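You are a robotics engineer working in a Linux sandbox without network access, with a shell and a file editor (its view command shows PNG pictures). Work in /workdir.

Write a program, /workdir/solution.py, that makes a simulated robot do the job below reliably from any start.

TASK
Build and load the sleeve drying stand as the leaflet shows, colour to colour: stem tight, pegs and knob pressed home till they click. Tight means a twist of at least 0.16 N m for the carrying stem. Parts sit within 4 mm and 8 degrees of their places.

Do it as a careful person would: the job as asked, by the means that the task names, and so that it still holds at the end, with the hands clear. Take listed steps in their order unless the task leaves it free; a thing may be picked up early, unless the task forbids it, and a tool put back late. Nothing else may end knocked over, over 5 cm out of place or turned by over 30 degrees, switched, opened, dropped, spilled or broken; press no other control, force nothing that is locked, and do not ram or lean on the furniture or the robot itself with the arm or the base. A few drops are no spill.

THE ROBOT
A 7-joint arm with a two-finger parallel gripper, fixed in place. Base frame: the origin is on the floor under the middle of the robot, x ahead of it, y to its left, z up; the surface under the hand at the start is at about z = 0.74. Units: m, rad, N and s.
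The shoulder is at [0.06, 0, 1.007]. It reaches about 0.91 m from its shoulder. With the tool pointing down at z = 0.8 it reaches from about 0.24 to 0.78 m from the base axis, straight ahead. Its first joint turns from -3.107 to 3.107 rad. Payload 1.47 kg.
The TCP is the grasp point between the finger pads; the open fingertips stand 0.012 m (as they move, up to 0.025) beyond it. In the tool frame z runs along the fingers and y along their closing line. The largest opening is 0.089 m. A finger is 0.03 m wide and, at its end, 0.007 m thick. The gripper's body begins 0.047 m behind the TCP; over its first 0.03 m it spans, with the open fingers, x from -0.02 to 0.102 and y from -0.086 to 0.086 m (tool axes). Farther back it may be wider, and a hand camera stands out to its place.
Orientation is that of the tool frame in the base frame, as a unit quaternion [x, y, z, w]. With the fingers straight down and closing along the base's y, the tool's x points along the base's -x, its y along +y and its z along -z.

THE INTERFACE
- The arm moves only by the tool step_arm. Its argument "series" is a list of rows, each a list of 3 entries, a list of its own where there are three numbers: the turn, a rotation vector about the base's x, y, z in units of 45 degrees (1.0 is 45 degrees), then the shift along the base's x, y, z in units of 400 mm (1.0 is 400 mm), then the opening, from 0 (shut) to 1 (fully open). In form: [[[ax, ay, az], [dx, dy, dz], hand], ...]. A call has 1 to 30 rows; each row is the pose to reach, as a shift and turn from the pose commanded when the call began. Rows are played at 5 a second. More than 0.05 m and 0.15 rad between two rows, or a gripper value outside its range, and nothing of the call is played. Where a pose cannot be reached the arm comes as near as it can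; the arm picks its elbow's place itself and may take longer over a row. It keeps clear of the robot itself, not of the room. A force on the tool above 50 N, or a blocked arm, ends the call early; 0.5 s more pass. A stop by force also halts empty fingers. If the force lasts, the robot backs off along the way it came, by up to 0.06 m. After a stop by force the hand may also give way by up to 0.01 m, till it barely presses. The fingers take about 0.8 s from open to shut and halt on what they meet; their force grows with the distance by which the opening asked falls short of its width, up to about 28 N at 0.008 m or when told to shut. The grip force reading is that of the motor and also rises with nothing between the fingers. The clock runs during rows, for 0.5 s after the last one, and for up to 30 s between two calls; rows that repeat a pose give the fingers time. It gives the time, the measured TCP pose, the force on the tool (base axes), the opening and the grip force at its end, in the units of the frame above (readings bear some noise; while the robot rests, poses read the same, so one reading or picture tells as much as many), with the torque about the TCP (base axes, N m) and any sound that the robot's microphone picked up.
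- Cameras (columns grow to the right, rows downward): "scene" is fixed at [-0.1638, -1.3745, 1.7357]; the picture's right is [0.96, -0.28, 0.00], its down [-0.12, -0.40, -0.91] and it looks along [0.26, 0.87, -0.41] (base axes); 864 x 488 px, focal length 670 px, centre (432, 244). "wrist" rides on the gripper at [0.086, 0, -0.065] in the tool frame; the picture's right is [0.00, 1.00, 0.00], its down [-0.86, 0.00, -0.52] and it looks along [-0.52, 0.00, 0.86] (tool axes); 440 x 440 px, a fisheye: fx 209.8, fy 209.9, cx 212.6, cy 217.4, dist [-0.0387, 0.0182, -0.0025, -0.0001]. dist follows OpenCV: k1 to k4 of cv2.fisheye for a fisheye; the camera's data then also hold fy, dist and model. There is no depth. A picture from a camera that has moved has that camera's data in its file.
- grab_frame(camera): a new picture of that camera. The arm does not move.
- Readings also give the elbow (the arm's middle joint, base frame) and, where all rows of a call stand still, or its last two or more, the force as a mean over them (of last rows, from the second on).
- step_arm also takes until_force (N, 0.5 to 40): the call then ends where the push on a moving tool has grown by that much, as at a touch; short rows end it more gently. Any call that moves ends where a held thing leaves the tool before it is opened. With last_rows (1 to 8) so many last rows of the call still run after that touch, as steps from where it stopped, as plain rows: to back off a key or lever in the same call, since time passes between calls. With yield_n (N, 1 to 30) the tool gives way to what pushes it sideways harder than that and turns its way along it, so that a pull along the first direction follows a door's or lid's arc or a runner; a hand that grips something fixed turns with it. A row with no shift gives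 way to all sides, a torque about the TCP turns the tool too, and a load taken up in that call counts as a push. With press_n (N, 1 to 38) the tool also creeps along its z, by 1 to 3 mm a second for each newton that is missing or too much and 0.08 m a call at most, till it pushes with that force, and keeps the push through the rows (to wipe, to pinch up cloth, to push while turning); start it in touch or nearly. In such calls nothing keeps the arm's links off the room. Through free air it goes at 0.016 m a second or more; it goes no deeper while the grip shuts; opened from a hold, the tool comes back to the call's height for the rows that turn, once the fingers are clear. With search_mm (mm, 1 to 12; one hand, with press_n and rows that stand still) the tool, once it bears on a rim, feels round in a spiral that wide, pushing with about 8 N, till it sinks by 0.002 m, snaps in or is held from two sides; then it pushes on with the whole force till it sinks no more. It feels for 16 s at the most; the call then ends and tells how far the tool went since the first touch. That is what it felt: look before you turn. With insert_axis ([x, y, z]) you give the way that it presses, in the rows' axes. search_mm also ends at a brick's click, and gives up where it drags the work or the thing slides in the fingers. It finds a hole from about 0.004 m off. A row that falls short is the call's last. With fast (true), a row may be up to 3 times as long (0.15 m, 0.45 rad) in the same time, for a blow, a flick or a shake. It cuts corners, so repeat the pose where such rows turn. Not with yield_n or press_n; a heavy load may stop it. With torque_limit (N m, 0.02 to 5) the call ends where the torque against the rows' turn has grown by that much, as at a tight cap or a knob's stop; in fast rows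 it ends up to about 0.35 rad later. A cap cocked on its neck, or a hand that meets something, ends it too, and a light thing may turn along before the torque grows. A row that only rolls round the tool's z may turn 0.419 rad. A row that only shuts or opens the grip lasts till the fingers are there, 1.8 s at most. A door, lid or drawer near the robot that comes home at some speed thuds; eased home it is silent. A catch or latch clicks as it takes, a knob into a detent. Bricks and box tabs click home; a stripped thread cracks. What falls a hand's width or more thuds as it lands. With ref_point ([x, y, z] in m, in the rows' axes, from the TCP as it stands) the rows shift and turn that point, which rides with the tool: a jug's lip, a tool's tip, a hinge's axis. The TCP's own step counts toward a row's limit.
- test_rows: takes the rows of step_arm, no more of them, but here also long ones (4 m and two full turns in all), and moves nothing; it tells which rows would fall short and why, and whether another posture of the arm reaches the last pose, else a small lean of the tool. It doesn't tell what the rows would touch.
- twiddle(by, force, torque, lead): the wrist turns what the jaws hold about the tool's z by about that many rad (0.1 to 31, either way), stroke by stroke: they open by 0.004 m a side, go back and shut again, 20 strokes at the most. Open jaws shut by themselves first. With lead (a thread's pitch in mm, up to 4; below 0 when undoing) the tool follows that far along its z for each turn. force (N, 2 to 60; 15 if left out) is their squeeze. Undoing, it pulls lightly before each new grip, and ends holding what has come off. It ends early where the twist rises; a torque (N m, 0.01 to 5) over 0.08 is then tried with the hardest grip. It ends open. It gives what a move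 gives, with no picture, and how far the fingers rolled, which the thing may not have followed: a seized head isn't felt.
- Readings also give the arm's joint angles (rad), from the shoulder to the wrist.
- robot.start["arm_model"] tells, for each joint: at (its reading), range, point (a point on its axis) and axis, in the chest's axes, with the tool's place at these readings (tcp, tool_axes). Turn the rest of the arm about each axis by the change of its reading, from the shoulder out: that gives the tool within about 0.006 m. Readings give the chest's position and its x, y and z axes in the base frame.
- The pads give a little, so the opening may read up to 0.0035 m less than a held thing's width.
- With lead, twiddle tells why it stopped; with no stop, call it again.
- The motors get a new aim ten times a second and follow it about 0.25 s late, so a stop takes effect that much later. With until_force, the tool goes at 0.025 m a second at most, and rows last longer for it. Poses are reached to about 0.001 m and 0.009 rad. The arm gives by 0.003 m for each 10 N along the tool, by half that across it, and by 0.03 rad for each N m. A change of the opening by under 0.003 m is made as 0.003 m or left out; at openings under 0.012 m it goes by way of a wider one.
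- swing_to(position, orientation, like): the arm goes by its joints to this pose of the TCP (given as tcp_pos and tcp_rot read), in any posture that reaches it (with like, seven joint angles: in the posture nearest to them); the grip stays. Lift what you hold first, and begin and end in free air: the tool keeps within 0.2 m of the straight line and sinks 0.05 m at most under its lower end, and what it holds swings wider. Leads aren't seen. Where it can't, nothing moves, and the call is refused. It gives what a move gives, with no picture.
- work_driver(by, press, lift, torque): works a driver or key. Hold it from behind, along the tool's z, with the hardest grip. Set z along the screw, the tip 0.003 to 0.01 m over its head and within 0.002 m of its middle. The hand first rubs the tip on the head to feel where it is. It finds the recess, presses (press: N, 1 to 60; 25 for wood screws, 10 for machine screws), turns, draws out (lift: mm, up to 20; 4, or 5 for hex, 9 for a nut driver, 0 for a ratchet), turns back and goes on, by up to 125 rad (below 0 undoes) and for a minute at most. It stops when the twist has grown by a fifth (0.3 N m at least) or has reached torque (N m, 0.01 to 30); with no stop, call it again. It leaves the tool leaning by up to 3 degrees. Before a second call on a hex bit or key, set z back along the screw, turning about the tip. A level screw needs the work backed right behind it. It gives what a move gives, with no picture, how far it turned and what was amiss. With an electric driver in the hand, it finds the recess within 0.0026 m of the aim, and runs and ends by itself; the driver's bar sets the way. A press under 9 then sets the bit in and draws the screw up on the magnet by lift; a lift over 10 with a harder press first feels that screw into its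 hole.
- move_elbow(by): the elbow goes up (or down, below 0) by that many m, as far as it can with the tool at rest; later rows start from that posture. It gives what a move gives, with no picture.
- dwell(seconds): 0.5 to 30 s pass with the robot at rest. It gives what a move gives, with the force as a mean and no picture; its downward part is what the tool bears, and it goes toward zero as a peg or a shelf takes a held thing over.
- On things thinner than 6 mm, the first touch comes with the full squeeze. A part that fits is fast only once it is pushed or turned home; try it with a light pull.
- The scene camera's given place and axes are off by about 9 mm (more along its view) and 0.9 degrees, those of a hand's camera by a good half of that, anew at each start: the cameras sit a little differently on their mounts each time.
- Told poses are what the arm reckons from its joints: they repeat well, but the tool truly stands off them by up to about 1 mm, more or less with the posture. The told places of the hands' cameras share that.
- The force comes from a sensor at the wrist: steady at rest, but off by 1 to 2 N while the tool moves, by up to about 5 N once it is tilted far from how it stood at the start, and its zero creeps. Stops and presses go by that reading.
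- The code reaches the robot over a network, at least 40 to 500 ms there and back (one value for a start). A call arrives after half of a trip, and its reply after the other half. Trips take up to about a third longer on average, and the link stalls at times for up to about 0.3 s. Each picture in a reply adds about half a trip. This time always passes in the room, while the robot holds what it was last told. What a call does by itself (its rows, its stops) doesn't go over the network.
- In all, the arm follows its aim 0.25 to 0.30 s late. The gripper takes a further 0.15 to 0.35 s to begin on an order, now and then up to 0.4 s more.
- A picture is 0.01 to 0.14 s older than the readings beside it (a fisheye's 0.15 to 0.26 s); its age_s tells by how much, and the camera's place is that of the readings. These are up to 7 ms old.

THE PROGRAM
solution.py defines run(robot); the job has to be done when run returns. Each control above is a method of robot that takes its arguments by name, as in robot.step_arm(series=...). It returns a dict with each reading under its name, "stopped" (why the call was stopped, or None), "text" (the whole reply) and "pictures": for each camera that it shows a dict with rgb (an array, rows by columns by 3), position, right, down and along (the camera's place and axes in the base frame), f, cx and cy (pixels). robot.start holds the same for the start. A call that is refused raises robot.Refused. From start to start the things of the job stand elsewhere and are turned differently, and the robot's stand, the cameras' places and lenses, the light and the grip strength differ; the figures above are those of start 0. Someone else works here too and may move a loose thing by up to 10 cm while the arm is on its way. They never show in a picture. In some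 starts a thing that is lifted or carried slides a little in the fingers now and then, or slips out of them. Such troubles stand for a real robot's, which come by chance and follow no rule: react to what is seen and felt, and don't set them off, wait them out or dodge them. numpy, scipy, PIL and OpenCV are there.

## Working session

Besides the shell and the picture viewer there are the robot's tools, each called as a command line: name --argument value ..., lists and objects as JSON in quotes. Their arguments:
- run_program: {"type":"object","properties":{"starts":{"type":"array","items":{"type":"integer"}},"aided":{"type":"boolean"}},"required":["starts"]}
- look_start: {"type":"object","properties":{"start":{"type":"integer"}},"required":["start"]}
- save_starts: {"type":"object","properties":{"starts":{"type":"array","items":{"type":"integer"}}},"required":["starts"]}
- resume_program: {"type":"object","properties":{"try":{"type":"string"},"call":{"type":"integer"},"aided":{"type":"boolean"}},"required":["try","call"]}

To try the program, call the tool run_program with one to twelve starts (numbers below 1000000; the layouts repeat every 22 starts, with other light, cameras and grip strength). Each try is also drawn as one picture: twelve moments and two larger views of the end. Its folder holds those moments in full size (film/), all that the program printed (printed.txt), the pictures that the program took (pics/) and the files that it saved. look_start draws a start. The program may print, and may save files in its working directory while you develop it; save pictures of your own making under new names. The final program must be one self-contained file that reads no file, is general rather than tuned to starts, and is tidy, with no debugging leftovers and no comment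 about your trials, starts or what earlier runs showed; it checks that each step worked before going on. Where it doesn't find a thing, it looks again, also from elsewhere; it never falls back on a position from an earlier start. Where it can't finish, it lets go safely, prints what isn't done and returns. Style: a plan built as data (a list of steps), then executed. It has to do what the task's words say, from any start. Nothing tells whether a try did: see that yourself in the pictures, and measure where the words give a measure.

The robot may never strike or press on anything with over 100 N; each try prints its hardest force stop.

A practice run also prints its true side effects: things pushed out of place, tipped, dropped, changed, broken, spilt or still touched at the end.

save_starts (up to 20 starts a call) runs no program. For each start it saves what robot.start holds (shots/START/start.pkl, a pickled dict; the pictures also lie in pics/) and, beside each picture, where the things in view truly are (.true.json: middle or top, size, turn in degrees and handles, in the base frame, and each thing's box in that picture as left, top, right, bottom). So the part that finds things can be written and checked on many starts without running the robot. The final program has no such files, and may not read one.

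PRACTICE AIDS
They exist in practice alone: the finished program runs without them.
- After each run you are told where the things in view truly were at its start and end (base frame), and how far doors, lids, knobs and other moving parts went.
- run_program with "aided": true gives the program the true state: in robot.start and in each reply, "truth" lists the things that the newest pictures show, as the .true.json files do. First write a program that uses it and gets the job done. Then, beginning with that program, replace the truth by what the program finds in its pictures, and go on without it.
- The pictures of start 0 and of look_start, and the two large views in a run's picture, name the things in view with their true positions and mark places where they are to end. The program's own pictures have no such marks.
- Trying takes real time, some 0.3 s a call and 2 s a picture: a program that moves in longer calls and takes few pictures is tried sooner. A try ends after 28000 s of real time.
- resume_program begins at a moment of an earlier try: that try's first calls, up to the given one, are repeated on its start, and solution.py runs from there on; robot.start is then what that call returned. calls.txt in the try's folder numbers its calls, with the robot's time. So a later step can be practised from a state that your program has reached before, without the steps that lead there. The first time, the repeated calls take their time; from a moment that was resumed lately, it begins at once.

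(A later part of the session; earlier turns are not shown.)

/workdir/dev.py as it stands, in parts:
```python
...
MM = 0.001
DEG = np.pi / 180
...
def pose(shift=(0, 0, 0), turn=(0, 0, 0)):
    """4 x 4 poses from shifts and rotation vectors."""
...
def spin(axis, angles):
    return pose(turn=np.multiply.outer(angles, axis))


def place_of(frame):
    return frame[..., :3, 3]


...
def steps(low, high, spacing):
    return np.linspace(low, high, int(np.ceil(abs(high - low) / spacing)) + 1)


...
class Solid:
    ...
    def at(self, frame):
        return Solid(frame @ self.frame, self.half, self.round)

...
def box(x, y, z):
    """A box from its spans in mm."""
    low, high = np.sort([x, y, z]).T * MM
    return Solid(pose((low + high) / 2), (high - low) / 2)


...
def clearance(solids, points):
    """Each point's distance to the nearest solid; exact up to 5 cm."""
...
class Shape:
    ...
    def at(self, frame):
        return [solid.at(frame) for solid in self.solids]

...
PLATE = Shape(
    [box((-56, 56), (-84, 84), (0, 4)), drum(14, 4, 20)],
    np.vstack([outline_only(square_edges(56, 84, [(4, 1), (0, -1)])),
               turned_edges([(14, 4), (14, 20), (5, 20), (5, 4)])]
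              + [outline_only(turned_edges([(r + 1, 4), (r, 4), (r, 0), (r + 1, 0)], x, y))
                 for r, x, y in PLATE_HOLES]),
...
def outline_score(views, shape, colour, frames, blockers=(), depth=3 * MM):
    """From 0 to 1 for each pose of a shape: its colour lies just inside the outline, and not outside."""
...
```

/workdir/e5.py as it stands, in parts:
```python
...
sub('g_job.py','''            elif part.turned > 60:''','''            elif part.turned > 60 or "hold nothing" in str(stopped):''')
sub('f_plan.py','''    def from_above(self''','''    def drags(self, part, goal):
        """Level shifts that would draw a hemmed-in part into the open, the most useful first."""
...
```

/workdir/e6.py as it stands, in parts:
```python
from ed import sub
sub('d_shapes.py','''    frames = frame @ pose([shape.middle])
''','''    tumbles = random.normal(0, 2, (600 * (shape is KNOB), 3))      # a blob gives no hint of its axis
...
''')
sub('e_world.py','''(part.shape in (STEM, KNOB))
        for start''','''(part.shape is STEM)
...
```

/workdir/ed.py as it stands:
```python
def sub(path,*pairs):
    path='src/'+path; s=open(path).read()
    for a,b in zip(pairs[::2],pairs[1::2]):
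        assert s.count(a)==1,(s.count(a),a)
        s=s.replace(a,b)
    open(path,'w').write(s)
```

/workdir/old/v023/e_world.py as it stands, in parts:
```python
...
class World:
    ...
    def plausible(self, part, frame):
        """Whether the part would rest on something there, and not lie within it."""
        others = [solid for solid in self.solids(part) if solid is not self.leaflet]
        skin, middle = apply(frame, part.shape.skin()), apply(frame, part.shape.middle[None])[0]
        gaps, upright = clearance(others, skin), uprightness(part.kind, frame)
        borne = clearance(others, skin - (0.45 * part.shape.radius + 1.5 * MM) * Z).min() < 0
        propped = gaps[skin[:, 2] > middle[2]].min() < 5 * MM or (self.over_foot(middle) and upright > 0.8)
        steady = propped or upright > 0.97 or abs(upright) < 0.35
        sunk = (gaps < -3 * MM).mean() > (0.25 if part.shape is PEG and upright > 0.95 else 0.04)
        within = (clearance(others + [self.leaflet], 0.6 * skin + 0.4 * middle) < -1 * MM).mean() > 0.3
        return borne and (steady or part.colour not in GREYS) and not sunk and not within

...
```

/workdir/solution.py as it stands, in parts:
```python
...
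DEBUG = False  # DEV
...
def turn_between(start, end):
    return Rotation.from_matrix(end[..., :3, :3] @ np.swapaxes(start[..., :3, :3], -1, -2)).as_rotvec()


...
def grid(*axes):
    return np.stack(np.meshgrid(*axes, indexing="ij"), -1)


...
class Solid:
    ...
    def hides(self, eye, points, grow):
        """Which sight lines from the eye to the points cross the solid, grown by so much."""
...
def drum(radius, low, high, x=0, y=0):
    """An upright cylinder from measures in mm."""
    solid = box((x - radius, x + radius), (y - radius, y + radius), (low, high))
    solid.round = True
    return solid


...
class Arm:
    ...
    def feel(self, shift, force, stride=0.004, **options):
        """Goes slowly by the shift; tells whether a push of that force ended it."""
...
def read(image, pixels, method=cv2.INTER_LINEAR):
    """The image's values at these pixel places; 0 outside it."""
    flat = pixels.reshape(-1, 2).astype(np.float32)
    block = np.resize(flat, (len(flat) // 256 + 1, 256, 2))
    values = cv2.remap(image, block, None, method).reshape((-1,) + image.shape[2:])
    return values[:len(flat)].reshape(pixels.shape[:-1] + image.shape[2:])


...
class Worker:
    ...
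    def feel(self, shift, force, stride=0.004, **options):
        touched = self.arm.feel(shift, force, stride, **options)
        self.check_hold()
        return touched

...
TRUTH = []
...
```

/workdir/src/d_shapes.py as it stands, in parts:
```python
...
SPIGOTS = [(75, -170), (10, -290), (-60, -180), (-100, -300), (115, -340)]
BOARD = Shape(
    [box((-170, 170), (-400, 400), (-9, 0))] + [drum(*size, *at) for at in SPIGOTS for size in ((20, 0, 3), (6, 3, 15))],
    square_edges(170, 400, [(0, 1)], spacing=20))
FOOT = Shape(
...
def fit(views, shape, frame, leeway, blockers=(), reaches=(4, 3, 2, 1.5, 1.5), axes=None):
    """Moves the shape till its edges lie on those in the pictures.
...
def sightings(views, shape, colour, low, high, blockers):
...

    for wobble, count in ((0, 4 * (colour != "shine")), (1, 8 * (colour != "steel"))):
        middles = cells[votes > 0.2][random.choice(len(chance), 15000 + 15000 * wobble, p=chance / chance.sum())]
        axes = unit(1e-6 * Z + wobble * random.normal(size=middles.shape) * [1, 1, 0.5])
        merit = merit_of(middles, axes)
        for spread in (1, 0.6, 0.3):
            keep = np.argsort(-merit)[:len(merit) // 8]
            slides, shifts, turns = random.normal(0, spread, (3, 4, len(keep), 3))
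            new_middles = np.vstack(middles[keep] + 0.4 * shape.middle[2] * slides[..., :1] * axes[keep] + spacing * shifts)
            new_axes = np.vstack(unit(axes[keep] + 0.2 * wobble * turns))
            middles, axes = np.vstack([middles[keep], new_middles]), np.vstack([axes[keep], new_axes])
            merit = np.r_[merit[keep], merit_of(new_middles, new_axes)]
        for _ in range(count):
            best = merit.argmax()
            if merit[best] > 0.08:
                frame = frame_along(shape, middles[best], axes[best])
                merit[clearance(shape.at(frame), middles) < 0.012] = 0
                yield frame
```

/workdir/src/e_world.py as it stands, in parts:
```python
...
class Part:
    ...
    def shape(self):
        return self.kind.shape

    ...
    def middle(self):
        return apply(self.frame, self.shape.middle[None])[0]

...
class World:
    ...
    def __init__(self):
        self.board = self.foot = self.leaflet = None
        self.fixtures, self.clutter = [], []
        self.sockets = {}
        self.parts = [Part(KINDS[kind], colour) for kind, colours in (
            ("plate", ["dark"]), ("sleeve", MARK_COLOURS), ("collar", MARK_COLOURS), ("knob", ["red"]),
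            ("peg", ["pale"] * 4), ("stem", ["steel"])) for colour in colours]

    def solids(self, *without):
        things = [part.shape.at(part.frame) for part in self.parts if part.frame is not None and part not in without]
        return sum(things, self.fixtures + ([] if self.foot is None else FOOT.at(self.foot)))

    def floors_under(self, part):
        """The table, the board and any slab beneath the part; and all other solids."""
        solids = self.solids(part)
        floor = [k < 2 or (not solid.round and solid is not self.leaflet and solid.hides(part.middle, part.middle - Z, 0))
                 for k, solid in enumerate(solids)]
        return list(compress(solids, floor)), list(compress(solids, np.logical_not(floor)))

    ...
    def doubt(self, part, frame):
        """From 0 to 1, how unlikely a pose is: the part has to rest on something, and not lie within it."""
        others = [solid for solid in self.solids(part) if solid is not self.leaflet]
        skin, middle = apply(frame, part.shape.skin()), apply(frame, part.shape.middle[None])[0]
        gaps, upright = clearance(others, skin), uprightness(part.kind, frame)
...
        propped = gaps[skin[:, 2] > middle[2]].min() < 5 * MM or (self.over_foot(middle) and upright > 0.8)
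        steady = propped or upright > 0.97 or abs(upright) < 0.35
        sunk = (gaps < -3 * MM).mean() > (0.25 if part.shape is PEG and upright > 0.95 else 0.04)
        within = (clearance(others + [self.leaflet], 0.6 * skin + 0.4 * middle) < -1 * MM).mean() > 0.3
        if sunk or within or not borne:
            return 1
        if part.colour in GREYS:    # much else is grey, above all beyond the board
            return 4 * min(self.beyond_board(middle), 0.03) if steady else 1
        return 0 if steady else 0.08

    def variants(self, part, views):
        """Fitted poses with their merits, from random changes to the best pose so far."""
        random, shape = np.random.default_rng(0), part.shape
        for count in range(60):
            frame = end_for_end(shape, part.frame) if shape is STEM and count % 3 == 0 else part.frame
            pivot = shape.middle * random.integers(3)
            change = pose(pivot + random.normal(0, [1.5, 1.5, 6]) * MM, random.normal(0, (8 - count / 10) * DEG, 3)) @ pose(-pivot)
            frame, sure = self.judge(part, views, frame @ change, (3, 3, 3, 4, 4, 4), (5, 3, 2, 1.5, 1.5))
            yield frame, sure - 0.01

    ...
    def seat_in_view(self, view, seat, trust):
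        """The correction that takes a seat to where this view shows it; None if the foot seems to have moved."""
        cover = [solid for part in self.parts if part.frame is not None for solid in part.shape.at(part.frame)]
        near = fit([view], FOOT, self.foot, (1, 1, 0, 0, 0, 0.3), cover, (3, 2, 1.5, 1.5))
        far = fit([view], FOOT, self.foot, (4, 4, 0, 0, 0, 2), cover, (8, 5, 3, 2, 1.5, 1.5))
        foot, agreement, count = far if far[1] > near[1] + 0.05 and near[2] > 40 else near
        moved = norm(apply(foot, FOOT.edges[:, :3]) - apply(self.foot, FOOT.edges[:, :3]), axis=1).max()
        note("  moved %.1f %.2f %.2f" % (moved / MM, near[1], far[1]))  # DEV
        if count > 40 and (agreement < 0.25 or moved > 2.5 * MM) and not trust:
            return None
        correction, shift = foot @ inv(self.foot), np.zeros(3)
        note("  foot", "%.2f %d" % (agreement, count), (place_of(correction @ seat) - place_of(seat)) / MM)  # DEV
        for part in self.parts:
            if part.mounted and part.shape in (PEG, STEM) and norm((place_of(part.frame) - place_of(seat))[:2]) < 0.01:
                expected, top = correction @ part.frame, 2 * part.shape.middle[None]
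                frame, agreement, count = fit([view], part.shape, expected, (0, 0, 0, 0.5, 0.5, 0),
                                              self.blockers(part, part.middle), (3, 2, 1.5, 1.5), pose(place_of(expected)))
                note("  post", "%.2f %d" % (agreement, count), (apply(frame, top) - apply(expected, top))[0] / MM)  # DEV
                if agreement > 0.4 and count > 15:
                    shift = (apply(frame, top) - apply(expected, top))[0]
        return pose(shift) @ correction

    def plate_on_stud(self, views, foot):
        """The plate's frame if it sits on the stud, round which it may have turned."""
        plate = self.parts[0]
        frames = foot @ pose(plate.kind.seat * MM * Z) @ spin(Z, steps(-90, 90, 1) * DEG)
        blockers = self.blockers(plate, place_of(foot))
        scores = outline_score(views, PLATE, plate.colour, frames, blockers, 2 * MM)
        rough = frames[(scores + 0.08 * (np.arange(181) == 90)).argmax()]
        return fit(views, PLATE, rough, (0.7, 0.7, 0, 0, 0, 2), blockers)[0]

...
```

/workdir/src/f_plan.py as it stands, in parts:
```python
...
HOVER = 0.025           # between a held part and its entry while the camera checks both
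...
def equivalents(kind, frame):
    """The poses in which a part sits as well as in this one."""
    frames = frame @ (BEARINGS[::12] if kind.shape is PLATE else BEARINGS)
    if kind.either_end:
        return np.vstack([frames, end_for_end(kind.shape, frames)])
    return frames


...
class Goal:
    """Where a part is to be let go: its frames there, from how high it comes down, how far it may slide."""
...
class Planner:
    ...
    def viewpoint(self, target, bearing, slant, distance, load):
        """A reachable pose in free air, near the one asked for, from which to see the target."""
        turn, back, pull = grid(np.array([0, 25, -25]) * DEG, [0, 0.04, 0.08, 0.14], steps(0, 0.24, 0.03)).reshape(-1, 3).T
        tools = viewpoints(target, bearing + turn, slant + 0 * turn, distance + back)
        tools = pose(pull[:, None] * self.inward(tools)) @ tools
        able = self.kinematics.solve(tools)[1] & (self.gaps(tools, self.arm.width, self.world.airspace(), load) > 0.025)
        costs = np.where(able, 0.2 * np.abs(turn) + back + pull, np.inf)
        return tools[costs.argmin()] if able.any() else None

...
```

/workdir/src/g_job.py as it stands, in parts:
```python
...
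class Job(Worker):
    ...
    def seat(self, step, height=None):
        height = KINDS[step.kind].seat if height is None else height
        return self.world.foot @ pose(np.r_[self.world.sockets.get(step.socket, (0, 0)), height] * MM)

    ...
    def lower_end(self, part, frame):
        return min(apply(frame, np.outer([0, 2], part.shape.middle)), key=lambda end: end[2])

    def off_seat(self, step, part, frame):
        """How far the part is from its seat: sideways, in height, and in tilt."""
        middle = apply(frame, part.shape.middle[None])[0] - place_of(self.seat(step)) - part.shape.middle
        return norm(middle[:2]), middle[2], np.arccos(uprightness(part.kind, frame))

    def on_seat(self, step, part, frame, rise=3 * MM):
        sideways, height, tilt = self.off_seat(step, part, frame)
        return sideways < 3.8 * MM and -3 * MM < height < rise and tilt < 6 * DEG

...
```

```bash
cd /workdir && sed -n 330,621p src/g_job.py; cat src/z_dev.py; cat build.sh fb.sh det.sh
```

```text
        return self.world.foot @ pose(np.r_[self.world.sockets.get(step.socket, (0, 0)), height] * MM)

    def goal(self, step):
        kind = KINDS[step.kind]
        return Goal(equivalents(kind, self.seat(step, kind.rest)), (kind.entry - kind.rest) * MM + HOVER, kind.slide * MM)

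    def lower_end(self, part, frame):
        return min(apply(frame, np.outer([0, 2], part.shape.middle)), key=lambda end: end[2])

    def off_seat(self, step, part, frame):
        """How far the part is from its seat: sideways, in height, and in tilt."""
        middle = apply(frame, part.shape.middle[None])[0] - place_of(self.seat(step)) - part.shape.middle
        return norm(middle[:2]), middle[2], np.arccos(uprightness(part.kind, frame))

    def on_seat(self, step, part, frame, rise=3 * MM):
        sideways, height, tilt = self.off_seat(step, part, frame)
        return sideways < 3.8 * MM and -3 * MM < height < rise and tilt < 6 * DEG

    # ---- putting on

    def aim(self, step, height_known):
        """Brings the held part over its seat and looks at both.

        Returns its frame at rest there, how far over that it is let go, and the place where it enters.
        """
        part, world, measured = self.held, self.world, False
        for _ in range(4):
            goal = self.goal(step)
            cost, frame, gap = self.planner.placing(part, inv(self.in_hand), goal)
            if np.isinf(cost):
                raise Trouble(f"the {part.name} cannot be put on in this grip")
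            self.travel(nudged(frame, goal.approach * Z) @ inv(self.in_hand))
            picture, expected = self.look().picture, self.held_frame
            seen = in_fingers(part, self.view_of(picture, hide_load=False), expected, height_known)
            self.in_hand, view = inv(self.arm.tool) @ seen, self.view_of(picture)
            slid = self.lower_end(part, seen) - self.lower_end(part, expected)
            note("  slid", slid @ view.tool[:3, :3] / MM, turn_between(expected, seen) @ view.tool[:3, :3] / DEG, truth_of(part, seen))  # DEV
            correction = world.seat_in_view(view, self.seat(step), trust=measured)
            if correction is None:
                measured = bool(self.measure_foot())
            elif norm(turn_between(expected, seen)) < 5 * DEG:
                frame = correction @ frame
                entry = self.lower_end(part, frame) + (part.kind.entry - part.kind.rest) * MM * Z
                if part.shape is PEG and unit(view.eye - entry)[2] > 0.65:
                    plate = world.plate_on_stud([view], correction @ world.foot)
                    holes = apply(plate, np.c_[SOCKETS, [4] * 4] * MM)
                    hole = holes[norm(holes - entry, axis=1).argmin()]
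                    note("  hole", (hole - entry) / MM, turn_between(world.foot, plate)[2] / DEG)  # DEV
                    entry += (hole - entry) * max(0, 1 - 0.5 * MM / norm(hole - entry))
                return frame, gap, entry
        raise Trouble(f"the {part.name} could not be lined up with its seat")

    def line_up(self, point):
        """Shifts the held part's lower end over the point, at its height."""
        miss = (point - self.lower_end(self.held, self.arm.aim @ self.in_hand)) * [1, 1, 0]
        if norm(miss) > 0.2 * MM:
            self.unhindered(self.arm.move(nudged(self.arm.aim, miss), 0.002))

    def sink_to(self, level, stride=0.004):
        """Lowers the held part's lower end to that level; tells whether it got there without a touch."""
        return not self.feel((level - self.lower_end(self.held, self.held_frame)[2]) * Z, 3.5, stride)

    def enter(self, entry, rest, level):
        """Lowers the held part through the entry towards the level over its rest, till it touches.

        A peg that enters the plate beside its socket turns the plate back on its way.
        """
        if not self.sink_to(entry[2] + 0.007):
            return
        aside = norm((entry - rest)[:2]) > 0.6 * MM and self.held.shape is PEG
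        free = self.sink_to(entry[2] - (0.003 if aside else 0.006), 0.0015)
        if aside and self.lower_end(self.held, self.held_frame)[2] < entry[2] - 1.5 * MM:
            stud = place_of(self.world.foot)
            for share in steps(0, 1, 0.01 / norm((entry - rest)[:2]))[1:]:
                ray = (entry + share * (rest - entry) - stud) * [1, 1, 0]
                self.line_up(stud + unit(ray) * norm((rest - stud)[:2]))
            free = True
        if free:
            self.sink_to(level)

    def put_on(self, step):
        """Lowers the held part onto its seat; after a miss it looks again, and then feels for the opening."""
        part, kind, arm = self.held, self.held.kind, self.arm
        depth = (kind.entry - kind.rest) * MM
        enough = depth - 0.02 if kind.slide else min(depth / 2, 6.5 * MM)
        rim_turns = part.shape is PEG and not any(other.kind == "peg" for other in self.placed)
        arm.clicked = False
        for count, (offset, search) in enumerate(TRIES):
            frame, gap, entry = self.aim(step, height_known=count > 0)
            rest = self.lower_end(part, frame)

            def height():
                return (self.lower_end(part, self.held_frame) - rest)[2]

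            offset = offset * MM * unit(np.cross(arm.tool[:3, 1], Z))
            level = rest[2] + (gap or -0.005)
            self.move(nudged(frame, entry - rest + offset + HOVER * Z) @ inv(self.in_hand))
            self.enter(entry + offset, rest + offset, level)
            note("  put", kind.name, "h %.1f" % (height() / MM), "depth %.0f gap %.0f" % (depth / MM, gap / MM), (self.lower_end(part, self.held_frame) - rest)[:2] / MM, truth_of(part, self.held_frame))  # DEV
            if height() < enough:
                return
            inside = depth - 0.015 < height() < depth - 2.5 * MM and part.shape is PEG or height() < depth - 0.008
            if not inside:
                rim = np.clip(height(), depth - 2 * MM, depth + 0.5 * MM)
                self.in_hand = inv(arm.tool) @ nudged(self.held_frame, (rim - height()) * Z)
            for width in [2] if inside else [search, 2] if search and not rim_turns else []:
                stopped = arm.stand(5, press_n=8, search_mm=width, insert_axis=[0, 0, -1])
                self.check_hold()
                note("  search", width, "h %.1f" % (height() / MM), (self.lower_end(part, self.held_frame) - rest)[:2] / MM, str(stopped)[:60])  # DEV
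                if height() < enough or (stopped and part.shape in (STEM, KNOB) and "two sides" in stopped):
                    return
                if height() > depth - 2 * MM:
                    break
            self.move(nudged(arm.aim, (depth + HOVER - height()) * Z))
        raise Trouble(f"the {part.name} did not go onto its seat")

    # ---- fastening

    def push_down(self, force):
        """Pushes down and yields sideways; the aim slants inward, since the arm gives outward under the load."""
        start = self.arm.tool
        stopped = self.feel((0.37 * self.planner.inward(start) - Z) * (force / 1400 + 0.013), force, 0.002, yield_n=3)
        note("  push", force, stopped, self.arm.clicked, (place_of(self.arm.tool) - place_of(start)) / MM)  # DEV

    def press(self, step, part):
        """Presses a peg or the knob with the shut fingertips till it clicks."""
        arm = self.arm
        if self.held:
            part.fast = arm.clicked
            self.let_go()
        for force in (34, 40):
            if not part.fast:
                top = apply(self.seat(step, part.kind.rest), 2 * part.shape.middle[None])[0]
                tool = self.planner.from_above(top, 0, part)
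                self.travel(nudged(tool, 0.03 * Z))
                arm.set_opening(0)
                self.move(nudged(tool, 0.02 * Z))
                arm.clicked = False
                ready = self.feel(-0.025 * Z, 3) and place_of(arm.tool)[2] < place_of(tool)[2] + 7 * MM
                note("  top", (place_of(arm.tool) - place_of(tool)) / MM)  # DEV
                if ready:
                    self.push_down(force)
                part.fast = arm.clicked
                self.let_go()
                if not ready:
                    raise Trouble(f"the {part.name} is not ready to be pressed")
        if not part.fast:
            raise Trouble(f"the {part.name} did not click")

    def screw(self, step, part):
        """Screws the stem down till it is tight; if it seizes at once, it is cocked and is undone again."""
        arm = self.arm
        if self.held and max(lean_of(arm.tool) / (2 * DEG), abs(self.in_hand[0, 3]) / (4 * MM)) > 1:
            self.let_go()
        if not self.held:
            tool = self.planner.from_above(place_of(self.seat(step, part.kind.rest + 74)), 0.027, part)
            arm.set_opening(0.04)
            self.travel(nudged(tool, STAND_OFF * Z))
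            self.move(nudged(tool, STAND_OFF * Z), 1 * MM)
            self.feel(place_of(tool) - place_of(arm.aim), 4)
        self.held, part.frame = None, self.seat(step)
        for _ in range(8):
            stopped = arm.call("twiddle", by=12, force=20, torque=STEM_TORQUE, lead=1.25)
            part.turned += arm.reading.get("fingers rolled", 0)
            note("  twiddle", part.turned, place_of(arm.tool) / MM, stopped)  # DEV
            if "torque asked" in str(stopped):
                part.fast = part.turned > 12
                if part.fast:
                    break
                arm.call("twiddle", by=-part.turned - 3, force=40, lead=-1.25)
                part.turned = 0
            elif part.turned > 60 or "hold nothing" in str(stopped):
                break
        self.let_go()
        if not part.fast:
            raise Trouble("the stem did not get tight")

    # ---- checking

    def seated(self, step, part, views):
        seat = self.world.plate_on_stud(views, self.world.foot) if part.shape is PLATE else self.seat(step)
        frame, sure = self.world.judge(part, views, seat, (1, 1, 1, 1, 1, 1), (4, 3, 2, 1.5))
        note("  seated?", part.name, "sure %.2f" % sure, (place_of(frame) - place_of(seat)) / MM, turn_between(self.seat(step), frame) / DEG, truth_of(part, frame))  # DEV
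        part.frame = self.seat(step)
        if part.shape is PLATE:     # its dark underside hardly shows, so it seems to sit high
            return sure > 0.4 and self.on_seat(step, part, frame, 7 * MM) and norm(turn_between(part.frame, frame)) < 4 * DEG
        return sure > 0.45 and self.on_seat(step, part, frame, (3 + (not part.fast) * (part.kind.rest - part.kind.seat)) * MM)

    def check(self, step, views):
        """Makes sure that the step's part sits in its place; if these views leave doubt, from more sides."""
        part = self.placed[step]
        if not (self.seated(step, part, views) or self.seated(step, part, self.measure_foot())):
            del self.placed[step]
            part.mounted = part.fast = False
            part.lose()
            raise Trouble(f"the {part.name} is not on its seat")

    # ---- the steps

    def part_for(self, step):
        free = [part for part in self.world.parts if part.kind.name == step.kind and not part.mounted
                and (part.colour == step.socket or part.colour not in MARK_COLOURS)]
        return min(free, key=lambda part: np.inf if part.frame is None else norm(part.middle - place_of(self.seat(step))))

    def clear_the_stand(self, wanted):
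        """Takes stray parts off the foot."""
        for part in self.world.parts:
            if part is not wanted and not part.mounted and part.frame is not None and self.world.over_foot(part.middle):
                self.move_aside(part)
                self.find_the_lost()

    def attempt(self, step):
        if step not in self.placed:
            self.find_the_lost()
            part = self.part_for(step)
            self.clear_the_stand(part)
            self.locate(part)
            if part.shape is PLATE or not self.on_seat(step, part, part.frame, (3 + part.kind.rest - part.kind.seat) * MM):
                self.fetch(part, self.goal(step))
                self.put_on(step)
            self.placed[step], part.mounted = part, True
        part = self.placed[step]
        try:
            if step.fastening:
                getattr(self, step.fastening)(step, part)
        finally:
            if self.held:
                self.let_go()
            self.check(step, [self.look()])

    def is_done(self, step):
        return step in self.placed and (self.placed[step].fast or not step.fastening)

    def perform(self, step):
        """Attempts a step till it is done, a few times at most."""
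        for count in range(3):
            if self.is_done(step):
                return
            try:
                if self.held:
                    self.set_down()
                if count:
                    self.measure_foot()
                self.attempt(step)
                note("done", step, self.arm.reading["time"])  # DEV
            except Trouble as trouble:
                print(f"{step}: {trouble}")

    def execute(self, plan):
        """Works through the stages in their order, as far as it gets; tells whether all are done."""
        for stage in plan:
            for step in stage * 3:
                self.perform(step)
            if not all(map(self.is_done, stage)):
                return False
        return True

    def inspect(self):
        """Looks the stand over from all sides; tells whether all that shows is still in its place."""
        views = self.look_around(place_of(self.world.foot) + 0.05 * Z, 0.28)
        try:
            for step in list(self.placed):
                if step.kind in ("knob", "sleeve"):
                    self.check(step, views)
        except Trouble as trouble:
            print(trouble)
            return False
        return True

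    def withdraw(self):
        """Leaves the hand empty and in free air."""
        for release in (self.set_down, self.lower_and_release):
            with suppress(Trouble):
                if self.held:
                    release()
        with suppress(Trouble):
            for tool in self.planner.way_up(self.arm.tool, self.arm.joints, self.load, 0)[0]:
                self.move(tool, 6 * MM)


def run(robot):
    job = Job(robot)
    try:
        job.learn_the_bench()
        for _ in range(3):
            if not job.execute(PLAN) or job.inspect():
                break
    except Trouble as trouble:
        print(trouble)
    job.withdraw()
    left = [str(step) for stage in PLAN for step in stage if not job.is_done(step)]
    print("Not done: " + ", ".join(left) if left else "The stand is built and loaded.")


TRUTH = []
def note(*a):
    print(*[np.round(x, 1 if np.abs(x).max() > 1.01 else 2).tolist() if isinstance(x, (np.ndarray, np.floating)) else x for x in a], flush=True)


def truth_of(part, frame=None):
    frame = part.frame if frame is None else frame
    m = apply(frame, part.shape.middle[None])[0]
    c = [t for t in TRUTH if part.kind.name in t['name'] and (part.colour not in MARK_COLOURS or part.colour in t['name'])]
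    if not c: return ''
    t = min(c, key=lambda t: norm(t['centre'] - m))
    return 'T%s t%d' % (((t['centre'] - m) / MM).round().astype(int).tolist(), t.get('tilt', -1))


_run = run
def run(robot):
    import pickle, traceback, os, re, time, resource
    strip = lambda o: dict(o, pictures={k: dict(v, rgb=cv2.imencode('.png', v['rgb'])[1]) for k, v in (o.get('pictures') or {}).items() if k == 'wrist'})
    out = open('log.pkl', 'wb'); count = [0]
    def keep(*row): pickle.dump(row, out); out.flush(); count[0] += row[0] != 'start'
    keep('start', {}, strip(robot.start))
    rng = np.random.default_rng(int(robot.start['pictures']['wrist']['rgb'].sum()) + SEED) if robot.start.get('pictures') else None
    jobs = []; init = Job.__init__
    def spy_init(s, r): init(s, r); jobs.append(s)
    Job.__init__ = spy_init
    if SEED == 99:
        goal, seated = Job.goal, Job.seated; twist = rng.choice([-12, -7, -3, 3, 7, 12]) * DEG
        def g(s, step):
            o = goal(s, step)
            if step.kind == 'plate': o.frames = o.frames @ spin(Z, twist)
            return o
        Job.goal = g; Job.seated = lambda s, step, part, views: seated(s, step, part, views) or step.kind == 'plate'
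        PLAN[1:] = [PLAN[3][:2]]
    search = World.search; ncase = [0]
    def spy(s, part, views, around=None, reach=1.0, *a, **k):
        if TRUTH and len(s.fixtures) > 13 and (around is not None or part.last_seen is not None):
            c = [t for t in TRUTH if part.kind.name in t['name'] and (part.colour not in MARK_COLOURS or part.colour in t['name'])]
            sol = lambda L: [(x.frame, x.half, x.round) for x in L]
            d = dict(part=s.parts.index(part), around=around, reach=reach, truth=c, board=s.board, foot=s.foot, fixtures=sol(s.fixtures), clutter=sol(s.clutter), sockets=s.sockets,
                     parts=[(p.frame, p.mounted, p.last_seen) for p in s.parts], lens=(views[0].lens.errors, views[0].lens.balance), heed=[np.uint8(v.heed * 255) if np.ndim(v.heed) else 1 for v in views],
                     views=[(dict(v.picture, rgb=cv2.imencode('.png', v.picture['rgb'])[1]), v.tool) for v in views])
            pickle.dump(d, open('case_%04d_%s_%s.pkl' % (count[0], part.kind.name, 'near' if reach < 0.1 else 'mid' if reach < 0.5 else 'all'), 'wb'))
        return search(s, part, views, around, reach, *a, **k)
    World.search = spy
    if 100 <= SEED: PLAN[SEED % 10:] = []
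    first = rng.choice(FIRST) if FIRST else 0
    state = dict(held=None, left=None, drops=0, kinds=set())
    class Spy:
        start = robot.start; Refused = robot.Refused
        def __getattr__(s, name):
            def f(**kw):
                J = jobs[0]; drop = False
                if count[0] > 600 + 130 * max(3, DROPS): raise KeyError('too long')
                if J.held is not state['held']:
                    state.update(held=J.held, left=None)
                    if J.held and len(J.placed) >= first and rng.random() < DROP and state['drops'] < DROPS: state['left'] = 3 if SEED >= 200 else rng.integers(1, 6)
                try: o = getattr(robot, name)(**kw)
                except robot.Refused as e:
                    keep(name, kw, str(e)); raise
                if state['left'] is not None and name in ('step_arm', 'swing_to') and not o['stopped'] and not J.held.mounted:
                    state['left'] -= 1
                    if state['left'] == 0:
                        state['left'] = None; state['drops'] += 1; w = min(1, (o['grip_width'] + 0.012) / 0.0889)
                        v = rng.normal(size=3) * [1, 1, 0] * (0.011 if o['tcp_pos'][2] > 0.96 else 0.0007) / 0.4; v = v.clip(-0.07, 0.07)
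                        if SEED >= 200:
                            to = apply(J.world.foot, np.array([[rng.uniform(-.04, .04), rng.choice([-1, 1]) * rng.uniform(.0, .07), 0]]))[0]
                            v = np.r_[(to - place_of(J.held_frame))[:2], 0] / 0.4
                            robot.step_arm(series=[[[0, 0, 0], (v * max(0, k - 2) / 6 + [0, 0, min(k, 2) * 0.03]).tolist(), 0] for k in range(1, 9)]); v = 0 * v
                        robot.step_arm(series=[[[0, 0, 0], (v * k).tolist(), w] for k in (1, 2, 3, 4)])
                        o = dict(robot.step_arm(series=[[[0, 0, 0], [0, 0, 0.0], w]] * 3), stopped='the held thing left the tool')
                        print('   [INJECTED drop of %s at %s]' % (J.held.name, o['tcp_pos']))
                keep(name, kw, strip(o))
                if o.get('truth'): TRUTH[:] = o['truth']
                if o.get('heard') and 'snap' not in str(o['heard']): print('   [call %d heard %s]' % (count[0], o['heard']))
                return o
            return f
    global note
    plain = note
    note = lambda *a: plain('%4d' % count[0], *a)
    import sys, io
    real = sys.stdout; sys.stdout = open('notes.txt', 'w', buffering=1)
    try: _run(Spy())
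    except Exception: traceback.print_exc(file=sys.stdout)
    finally:
        u = resource.getrusage(0); print('cpu %.0f s, %.0f MB' % (u.ru_utime, u.ru_maxrss / 1e3))
        sys.stdout.close(); sys.stdout = real; print(''.join(open('notes.txt').readlines()[-2:-1])[:150])
cat src/[a-g]_*.py src/z_dev.py > solution.py; echo "SEED, DROP, DROPS, FIRST = ${1:-0, 0, 0, []}" >> solution.py; cp solution.py dev.py; python3 -m py_compile solution.py
export OMP_NUM_THREADS=1; L=$(ls $@ | grep -v "022s10_0[3-9]\|022s4_0[4-6]"); (python3 t_find.py $(echo "$L" | awk 'NR%2') > v/f1.txt & python3 t_find.py $(echo "$L"| awk 'NR%2==0') > v/f2.txt; wait); cat v/f1.txt v/f2.txt | sort -k2 > v/f.txt; grep -c ok v/f.txt; grep BAD v/f.txt
sh build.sh
export OMP_NUM_THREADS=1; (python3 t_det.py 0 1 3 4 6 9 > v/o1.txt 2>&1 & python3 t_det.py 11 12 15 16 19 20 > v/o2.txt 2>&1; wait); cat v/o1.txt v/o2.txt
```

```bash
cd /workdir && python3 - <<'E'
from ed import sub
sub('e_world.py', "        borne = clearance(others, skin - (0.45 * part.shape.radius + 1.5 * MM) * Z).min() < 0\n",
"        drops = np.outer(steps(0, 0.45 * part.shape.radius + 1.5 * MM, 3 * MM), Z)\n        borne = clearance(others, skin - drops[:, None]).min() < 0\n")
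E
sh build.sh && time sh fb.sh cases/024s*_0[0-6]*collar_near* cases/021*collar*
```

```text
47
BAD 024s135_0449_collar_near in 0.69 [1, 0, -4] tilt 17/0 3s
BAD 024s135_0489_collar_near in 0.73 [1, 1, 1] tilt 35/0 1s
BAD 024s136_0391_collar_near in 0.73 [0, -1, 1] tilt 12/0 3s
BAD 024s138_0491_collar_near in 0.76 [-2, 0, -1] tilt 8/0 3s
real	0m29.803s
user	0m53.810s
sys	0m0.486s
```

```bash
cd /workdir && cat t_find.py; python3 t_find.py -v cases/024s135_0489_collar_near* 2>&1 | head -60
```

```text
import sys,time,numpy as np
from replay import module; from case import *
M=module('dev.py'); M.note=lambda *a:None
if sys.argv[1]=='-v': M.DEBUG=True; sys.argv.pop(1)
for c in sys.argv[1:]:
    d,W,part,views=load(M,c); t0=time.process_time()
    T=[t for t in d['truth'] if not any(o is not part and o.frame is not None and norm(o.middle-t['centre'])<0.012 and o.shape is part.shape for o in W.parts)]
    if not T: continue
    t=min(T,key=lambda t:norm(t['centre']-(d['around'] if d['around'] is not None else 0*M.Z)))
    inreach=d['around'] is None or np.abs(t['centre']-d['around']).max()<d['reach']
    ok=W.search(part,views,d['around'],d['reach'],0.5 if d['reach']<0.1 else 0.45)
    e=(t['centre']-part.middle)*1e3 if ok else None
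    dt=np.degrees(np.arccos(np.clip(M.axis_of(part.frame)[2],-1,1))) if ok else 0; tt=t.get('tilt',0)
    if part.kind.either_end: dt,tt=min(dt,180-dt),min(tt,180-tt)
    good=(ok and norm(e)<4.5 and abs(dt-tt)<8) or (not ok and not inreach)
    print('ok ' if good else 'BAD',c[6:-4],'in' if inreach else 'out','%.2f'%part.sure,e if e is None else e.round().astype(int).tolist(),'tilt %d/%d'%(dt,tt),'%.0fs'%(time.process_time()-t0),flush=True)
      agreement 0.58 outline 0.68
   cand green collar [0.51  0.005 0.782] [0.01 0.   1.  ] 0.65 0
      agreement 0.50 outline 0.84
   cand green collar [0.51  0.003 0.78 ] [0.31 0.5  0.81] 0.73 0
      agreement 0.58 outline 0.68
   cand green collar [0.51  0.005 0.782] [0.01 0.   1.  ] 0.68 0
      agreement 0.33 outline 0.31
   cand green collar [ 0.508 -0.001  0.789] [-0.08 -0.13  0.99] 0.31 0
      agreement 0.57 outline 0.68
   cand green collar [0.51  0.005 0.782] [0.01 0.   1.  ] 0.64 0
      agreement 0.58 outline 0.68
   cand green collar [0.51  0.005 0.782] [0.01 0.   1.  ] 0.68 0
      agreement 0.55 outline 0.66
   cand green collar [0.51  0.004 0.782] [-0.14 -0.05 -0.99] 0.62 0
      agreement 0.46 outline 0.62
   cand green collar [0.507 0.001 0.779] [-0.6  -0.6  -0.53] 0.57 1
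      agreement 0.35 outline 0.56
   cand green collar [0.509 0.002 0.783] [-0.03 -0.08  1.  ] 0.52 0
BAD 024s135_0489_collar_near in 0.73 [1, 1, 1] tilt 35/0 1s
```

```bash
cd /workdir && python3 - <<'E'
from ed import sub
sub('e_world.py', "        others = [solid for solid in self.solids(part) if solid is not self.leaflet]\n",
"        others = [solid for solid in self.solids(part) if solid is not self.leaflet]\n        if self.plate.mounted:      # nothing fits under it\n            others.append(box((-56, 56), (-84, 84), (16, 26)).at(self.foot))\n")
sub('e_world.py', """("peg", ["pale"] * 4), ("stem", ["steel"])) for colour in colours]
""", """("peg", ["pale"] * 4), ("stem", ["steel"])) for colour in colours]
        self.plate = self.parts[0]
""")
sub('e_world.py', """        plate = self.parts[0]
        frames = foot @ pose(plate.kind.seat * MM * Z) @ spin(Z, steps(-90, 90, 1) * DEG)
        blockers = self.blockers(plate, place_of(foot))
        scores = outline_score(views, PLATE, plate.colour, frames, blockers, 2 * MM)
""", """        frames = foot @ pose(self.plate.kind.seat * MM * Z) @ spin(Z, steps(-90, 90, 1) * DEG)
        blockers = self.blockers(self.plate, place_of(foot))
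        scores = outline_score(views, PLATE, self.plate.colour, frames, blockers, 2 * MM)
""")
E
sh build.sh && time sh fb.sh cases/*_near.pkl
```

```text
144
BAD 024s135_0449_collar_near in 0.69 [1, 0, -4] tilt 17/0 3s
BAD 024s135_0489_collar_near in 0.71 [0, 0, -6] tilt 17/0 3s
BAD 024s138_0491_collar_near in 0.76 [-2, 0, -1] tilt 8/0 3s
real	2m38.107s
user	5m6.826s
sys	0m0.904s
```

```bash
cd /workdir && time sh det.sh
```

```text
  find_foot [0.68] [600.2, 119.9, 749.4] 0.03 []
start0 foot [ 0.2 -0.1  0.4] leaf y -170      pp81 ys82 gs93 ps90 bs75 yc99 gc99 pc96 bc91 ![ 1.1 -0.3 -0.2] 16/19 kk99 pp74 pp77 pp83 pp75 ss82 33s
  find_foot [0.68] [450.2, 170.5, 749.0] 0.06 []
start1 foot [0.2 0.5 0. ] leaf y -170      pp76 ys86 gs86 ps93 bs87 yc90 gc89 ![ 0.4  0.5 -0.9] 13/16 pc93 bc95 kk95 pp79 pp77 pp74 pp74 ss79 38s
  find_foot [0.66] [500.1, 69.8, 748.8] -0.04 []
start3 foot [ 0.1 -0.2 -0.2] leaf y -170      pp80 ys93 gs68 ![ 1.5  0.2 -2.6] 55/51 ps95 bs88 yc98 gc92 pc95 bc95 kk98 pp81 pp84 pp77 pp80 ss76 37s
  find_foot [0.55] [600.2, 169.8, 749.1] -0.17 []
start4 foot [ 0.2 -0.2  0.1] leaf y -170      pp71 ys81 gs85 ps74 bs78 yc88 gc81 ![-1.   0.2 -1.8] 27/26 pc84 bc90 kk98 pp75 pp72 pp71 pp70 ss75 45s
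  find_foot [0.67] [549.9, 220.5, 749.6] -0.03 []
start6 foot [-0.1  0.5  0.6] leaf y -170      pp84 ys87 gs91 ps91 bs90 yc100 gc97 pc95 bc97 kk98 pp80 pp81 pp81 pp78 ss76 32s
  find_foot [0.62] [499.7, 70.1, 749.4] -0.01 []
start9 foot [-0.3  0.1  0.4] leaf y -170      pp78 ys82 gs89 ps83 bs70 yc95 gc90 pc91 bc83 kk96 pp78 pp79 pp80 pp77 ss77 43s
  find_foot [0.55] [599.7, 219.9, 749.2] -0.0 []
start11 foot [-0.3 -0.1  0.2] leaf y -172      pp71 ys65 ![-1.2 -1.5  1.8] 84/90 gs81 ps88 bs85 yc90 gc84 pc91 bc90 kk96 pp77 pp75 pp79 pp71 ss72 42s
  find_foot [0.7] [499.5, 169.7, 749.4] -0.04 []
start12 foot [-0.5 -0.3  0.4] leaf y -170      pp81 ys80 gs91 ps85 bs91 yc92 gc95 pc98 bc98 kk99 pp80 pp79 pp77 pp73 ss81 38s
  find_foot [0.69] [600.0, 169.9, 749.3] 0.07 []
start15 foot [-0.  -0.1  0.3] leaf y -170      pp75 ys85 gs91 ps90 bs80 yc99 gc101 pc90 bc94 ![0.7 0.1 0.3] 12/15 kk92 pp81 pp82 pp82 pp81 ss79 34s
  find_foot [0.7] [449.8, 220.6, 749.8] 0.01 []
start16 foot [-0.2  0.6  0.8] leaf y -169      pp79 ys74 gs84 ps91 bs79 yc97 gc86 pc92 bc99 kk99 pp75 pp76 pp77 pp72 ss79 42s
  find_foot [0.68] [550.3, 219.9, 749.4] 0.01 []
start19 foot [ 0.3 -0.1  0.4] leaf y -170      pp80 ys70 gs88 ps83 bs73 yc95 gc97 pc96 bc96 kk95 pp79 pp79 pp79 pp77 ss74 41s
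  find_foot [0.71] [599.8, 120.5, 749.1] 0.03 []
start20 foot [-0.2  0.5  0.1] leaf y -170      pp79 ys82 gs94 ps92 bs74 yc99 gc96 pc98 bc91 kk82 pp79 pp83 pp78 pp76 ss83 35s
real	3m57.339s
user	7m43.343s
sys	0m2.941s
```

```bash
cd /workdir && cat > final.py <<'E'
import glob, re
text = ''
for f in sorted(glob.glob('src/[a-g]_*.py')):
    lines = [l for l in open(f).read().rstrip('\n').split('\n') if not l.rstrip().endswith('# DEV')]
    text += '\n'.join(lines).strip('\n') + '\n\n\n'
text = text.replace("        stopped = self.feel((0.37", "        self.feel((0.37").rstrip('\n') + '\n'
open('solution.py', 'w').write(text)
for k, l in enumerate(text.split('\n'), 1):
    if len(l) > 120: print(k, len(l), l.strip()[:90])
print(len(text.split('\n')), 'lines', re.findall(r'note\(|DEBUG|TRUTH|truth', text))
E
python3 final.py; python3 -m pyflakes solution.py 2>&1 | head
```

```text
624 121 [box((-170, 170), (-400, 400), (-9, 0))] + [drum(*size, *at) for at in SPIGOTS for size in
830 124 new_middles = np.vstack(middles[keep] + 0.4 * shape.middle[2] * slides[..., :1] * axes[kee
982 122 floor = [k < 2 or (not solid.round and solid is not self.leaflet and solid.hides(part.midd
1112 131 change = pose(pivot + random.normal(0, [1.5, 1.5, 6]) * MM, random.normal(0, (8 - count / 
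1173 123 self.blockers(part, part.middle), (3, 2, 1.5, 1.5), pose(place_of(expected)))
1382 123 turn, back, pull = grid(np.array([0, 25, -25]) * DEG, [0, 0.04, 0.08, 0.14], steps(0, 0.24
1747 122 return Goal(equivalents(kind, self.seat(step, kind.rest)), (kind.entry - kind.rest) * MM +
1920 125 return sure > 0.4 and self.on_seat(step, part, frame, 7 * MM) and norm(turn_between(part.f
1921 126 return sure > 0.45 and self.on_seat(step, part, frame, (3 + (not part.fast) * (part.kind.r
1937 122 return min(free, key=lambda part: np.inf if part.frame is None else norm(part.middle - pla
1952 123 if part.shape is PLATE or not self.on_seat(step, part, part.frame, (3 + part.kind.rest - p
2026 lines []
python3.13: No module named pyflakes
```

```bash
cd /workdir && python3 - <<'E'
from ed import sub
sub('d_shapes.py', """    [box((-170, 170), (-400, 400), (-9, 0))] + [drum(*size, *at) for at in SPIGOTS for size in ((20, 0, 3), (6, 3, 15))],
""", """    [box((-170, 170), (-400, 400), (-9, 0))]
    + [drum(*size, *at) for at in SPIGOTS for size in ((20, 0, 3), (6, 3, 15))],
""")
sub('d_shapes.py', """            new_middles = np.vstack(middles[keep] + 0.4 * shape.middle[2] * slides[..., :1] * axes[keep] + spacing * shifts)
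""", """            along = 0.4 * shape.middle[2] * slides[..., :1] * axes[keep]
            new_middles = np.vstack(middles[keep] + along + spacing * shifts)
""")
sub('e_world.py', """        solids = self.solids(part)
        floor = [k < 2 or (not solid.round and solid is not self.leaflet and solid.hides(part.middle, part.middle - Z, 0))
""", """        solids, middle = self.solids(part), part.middle
        floor = [k < 2 or (not solid.round and solid is not self.leaflet and solid.hides(middle, middle - Z, 0))
""")
sub('e_world.py', """            change = pose(pivot + random.normal(0, [1.5, 1.5, 6]) * MM, random.normal(0, (8 - count / 10) * DEG, 3)) @ pose(-pivot)
""", """            shift, turn = random.normal(0, [1.5, 1.5, 6]) * MM, random.normal(0, 8 - count / 10, 3) * DEG
            change = pose(pivot + shift, turn) @ pose(-pivot)
""")
sub('e_world.py', """                frame, agreement, count = fit([view], part.shape, expected, (0, 0, 0, 0.5, 0.5, 0),
                                              self.blockers(part, part.middle), (3, 2, 1.5, 1.5), pose(place_of(expected)))
""", """                blockers, base = self.blockers(part, part.middle), pose(place_of(expected))
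                frame, agreement, count = fit([view], part.shape, expected, (0, 0, 0, 0.5, 0.5, 0),
                                              blockers, (3, 2, 1.5, 1.5), base)
""")
sub('f_plan.py', """        turn, back, pull = grid(np.array([0, 25, -25]) * DEG, [0, 0.04, 0.08, 0.14], steps(0, 0.24, 0.03)).reshape(-1, 3).T
""", """        changes = grid(np.array([0, 25, -25]) * DEG, [0, 0.04, 0.08, 0.14], steps(0, 0.24, 0.03))
        turn, back, pull = changes.reshape(-1, 3).T
""")
sub('g_job.py', """        return Goal(equivalents(kind, self.seat(step, kind.rest)), (kind.entry - kind.rest) * MM + HOVER, kind.slide * MM)
""", """        frames = equivalents(kind, self.seat(step, kind.rest))
        return Goal(frames, (kind.entry - kind.rest) * MM + HOVER, kind.slide * MM)
""")
sub('g_job.py', """            return sure > 0.4 and self.on_seat(step, part, frame, 7 * MM) and norm(turn_between(part.frame, frame)) < 4 * DEG
        return sure > 0.45 and self.on_seat(step, part, frame, (3 + (not part.fast) * (part.kind.rest - part.kind.seat)) * MM)
""", """            square = norm(turn_between(part.frame, frame)) < 4 * DEG
            return sure > 0.4 and square and self.on_seat(step, part, frame, 7 * MM)
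        return sure > 0.45 and self.on_seat(step, part, frame)
""")
sub('g_job.py', """    def on_seat(self, step, part, frame, rise=3 * MM):
        sideways, height, tilt = self.off_seat(step, part, frame)
        return sideways < 3.8 * MM and -3 * MM < height < rise and tilt < 6 * DEG
""", """    def on_seat(self, step, part, frame, rise=3 * MM):
        sideways, height, tilt = self.off_seat(step, part, frame)
        travel_left = 0 if part.fast else (part.kind.rest - part.kind.seat) * MM
        return sideways < 3.8 * MM and -3 * MM < height < rise + travel_left and tilt < 6 * DEG
""")
sub('g_job.py', """            if part.shape is PLATE or not self.on_seat(step, part, part.frame, (3 + part.kind.rest - part.kind.seat) * MM):
""", """            if part.shape is PLATE or not self.on_seat(step, part, part.frame):
""")
sub('g_job.py', """        return min(free, key=lambda part: np.inf if part.frame is None else norm(part.middle - place_of(self.seat(step))))
""", """        seat = place_of(self.seat(step))
        return min(free, key=lambda part: np.inf if part.frame is None else norm(part.middle - seat))
""")
E
sh build.sh; mkdir -p old/v025 && cp src/*.py old/v025/; python3 final.py; cp solution.py old/v025/solution_final.py
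python3 - <<'E'
import ast,builtins
src=open('solution.py').read(); t=ast.parse(src)
names={n.id for n in ast.walk(t) if isinstance(n,ast.Name) and isinstance(n.ctx,ast.Load)}|{n.attr for n in ast.walk(t) if isinstance(n,ast.Attribute)}
defs=set()
for n in ast.walk(t):
    if isinstance(n,(ast.FunctionDef,ast.ClassDef)): defs.add(n.name)
    if isinstance(n,(ast.Import,ast.ImportFrom)): defs|={a.asname or a.name for a in n.names}
    if isinstance(n,ast.Name) and isinstance(n.ctx,ast.Store): defs.add(n.id)
    if isinstance(n,ast.arg): defs.add(n.arg)
    if isinstance(n,ast.ExceptHandler) and n.name: defs.add(n.name)
print('unused',sorted(defs-names))
print('undefined',sorted({n.id for n in ast.walk(t) if isinstance(n,ast.Name) and isinstance(n.ctx,ast.Load)}-defs-set(dir(builtins))))
for f in ast.walk(t):
    if isinstance(f,ast.FunctionDef):
        st={n.id for n in ast.walk(f) if isinstance(n,ast.Name) and isinstance(n.ctx,ast.Store)}; ld={n.id for n in ast.walk(f) if isinstance(n,ast.Name) and isinstance(n.ctx,ast.Load)}
        if st-ld-{'_'}: print(f.name, st-ld)
E
```

```text
2035 lines []
unused ['_', '__str__', 'press', 'screw', 'slid']
undefined []
aim {'slid', '_'}
```

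```bash
cd /workdir && python3 - <<'E'
from ed import sub
sub('g_job.py', "            slid = self.lower_end(part, seen) - self.lower_end(part, expected)\n", "            slid = self.lower_end(part, seen) - self.lower_end(part, expected)  # DEV\n")
E
sh build.sh; cp src/*.py old/v025/; python3 final.py; cp solution.py old/v025/solution_final.py; python3 -m py_compile solution.py; md5sum solution.py
```

```text
2034 lines []
cae216f491d13b56068a3437470f9cfe  solution.py
```

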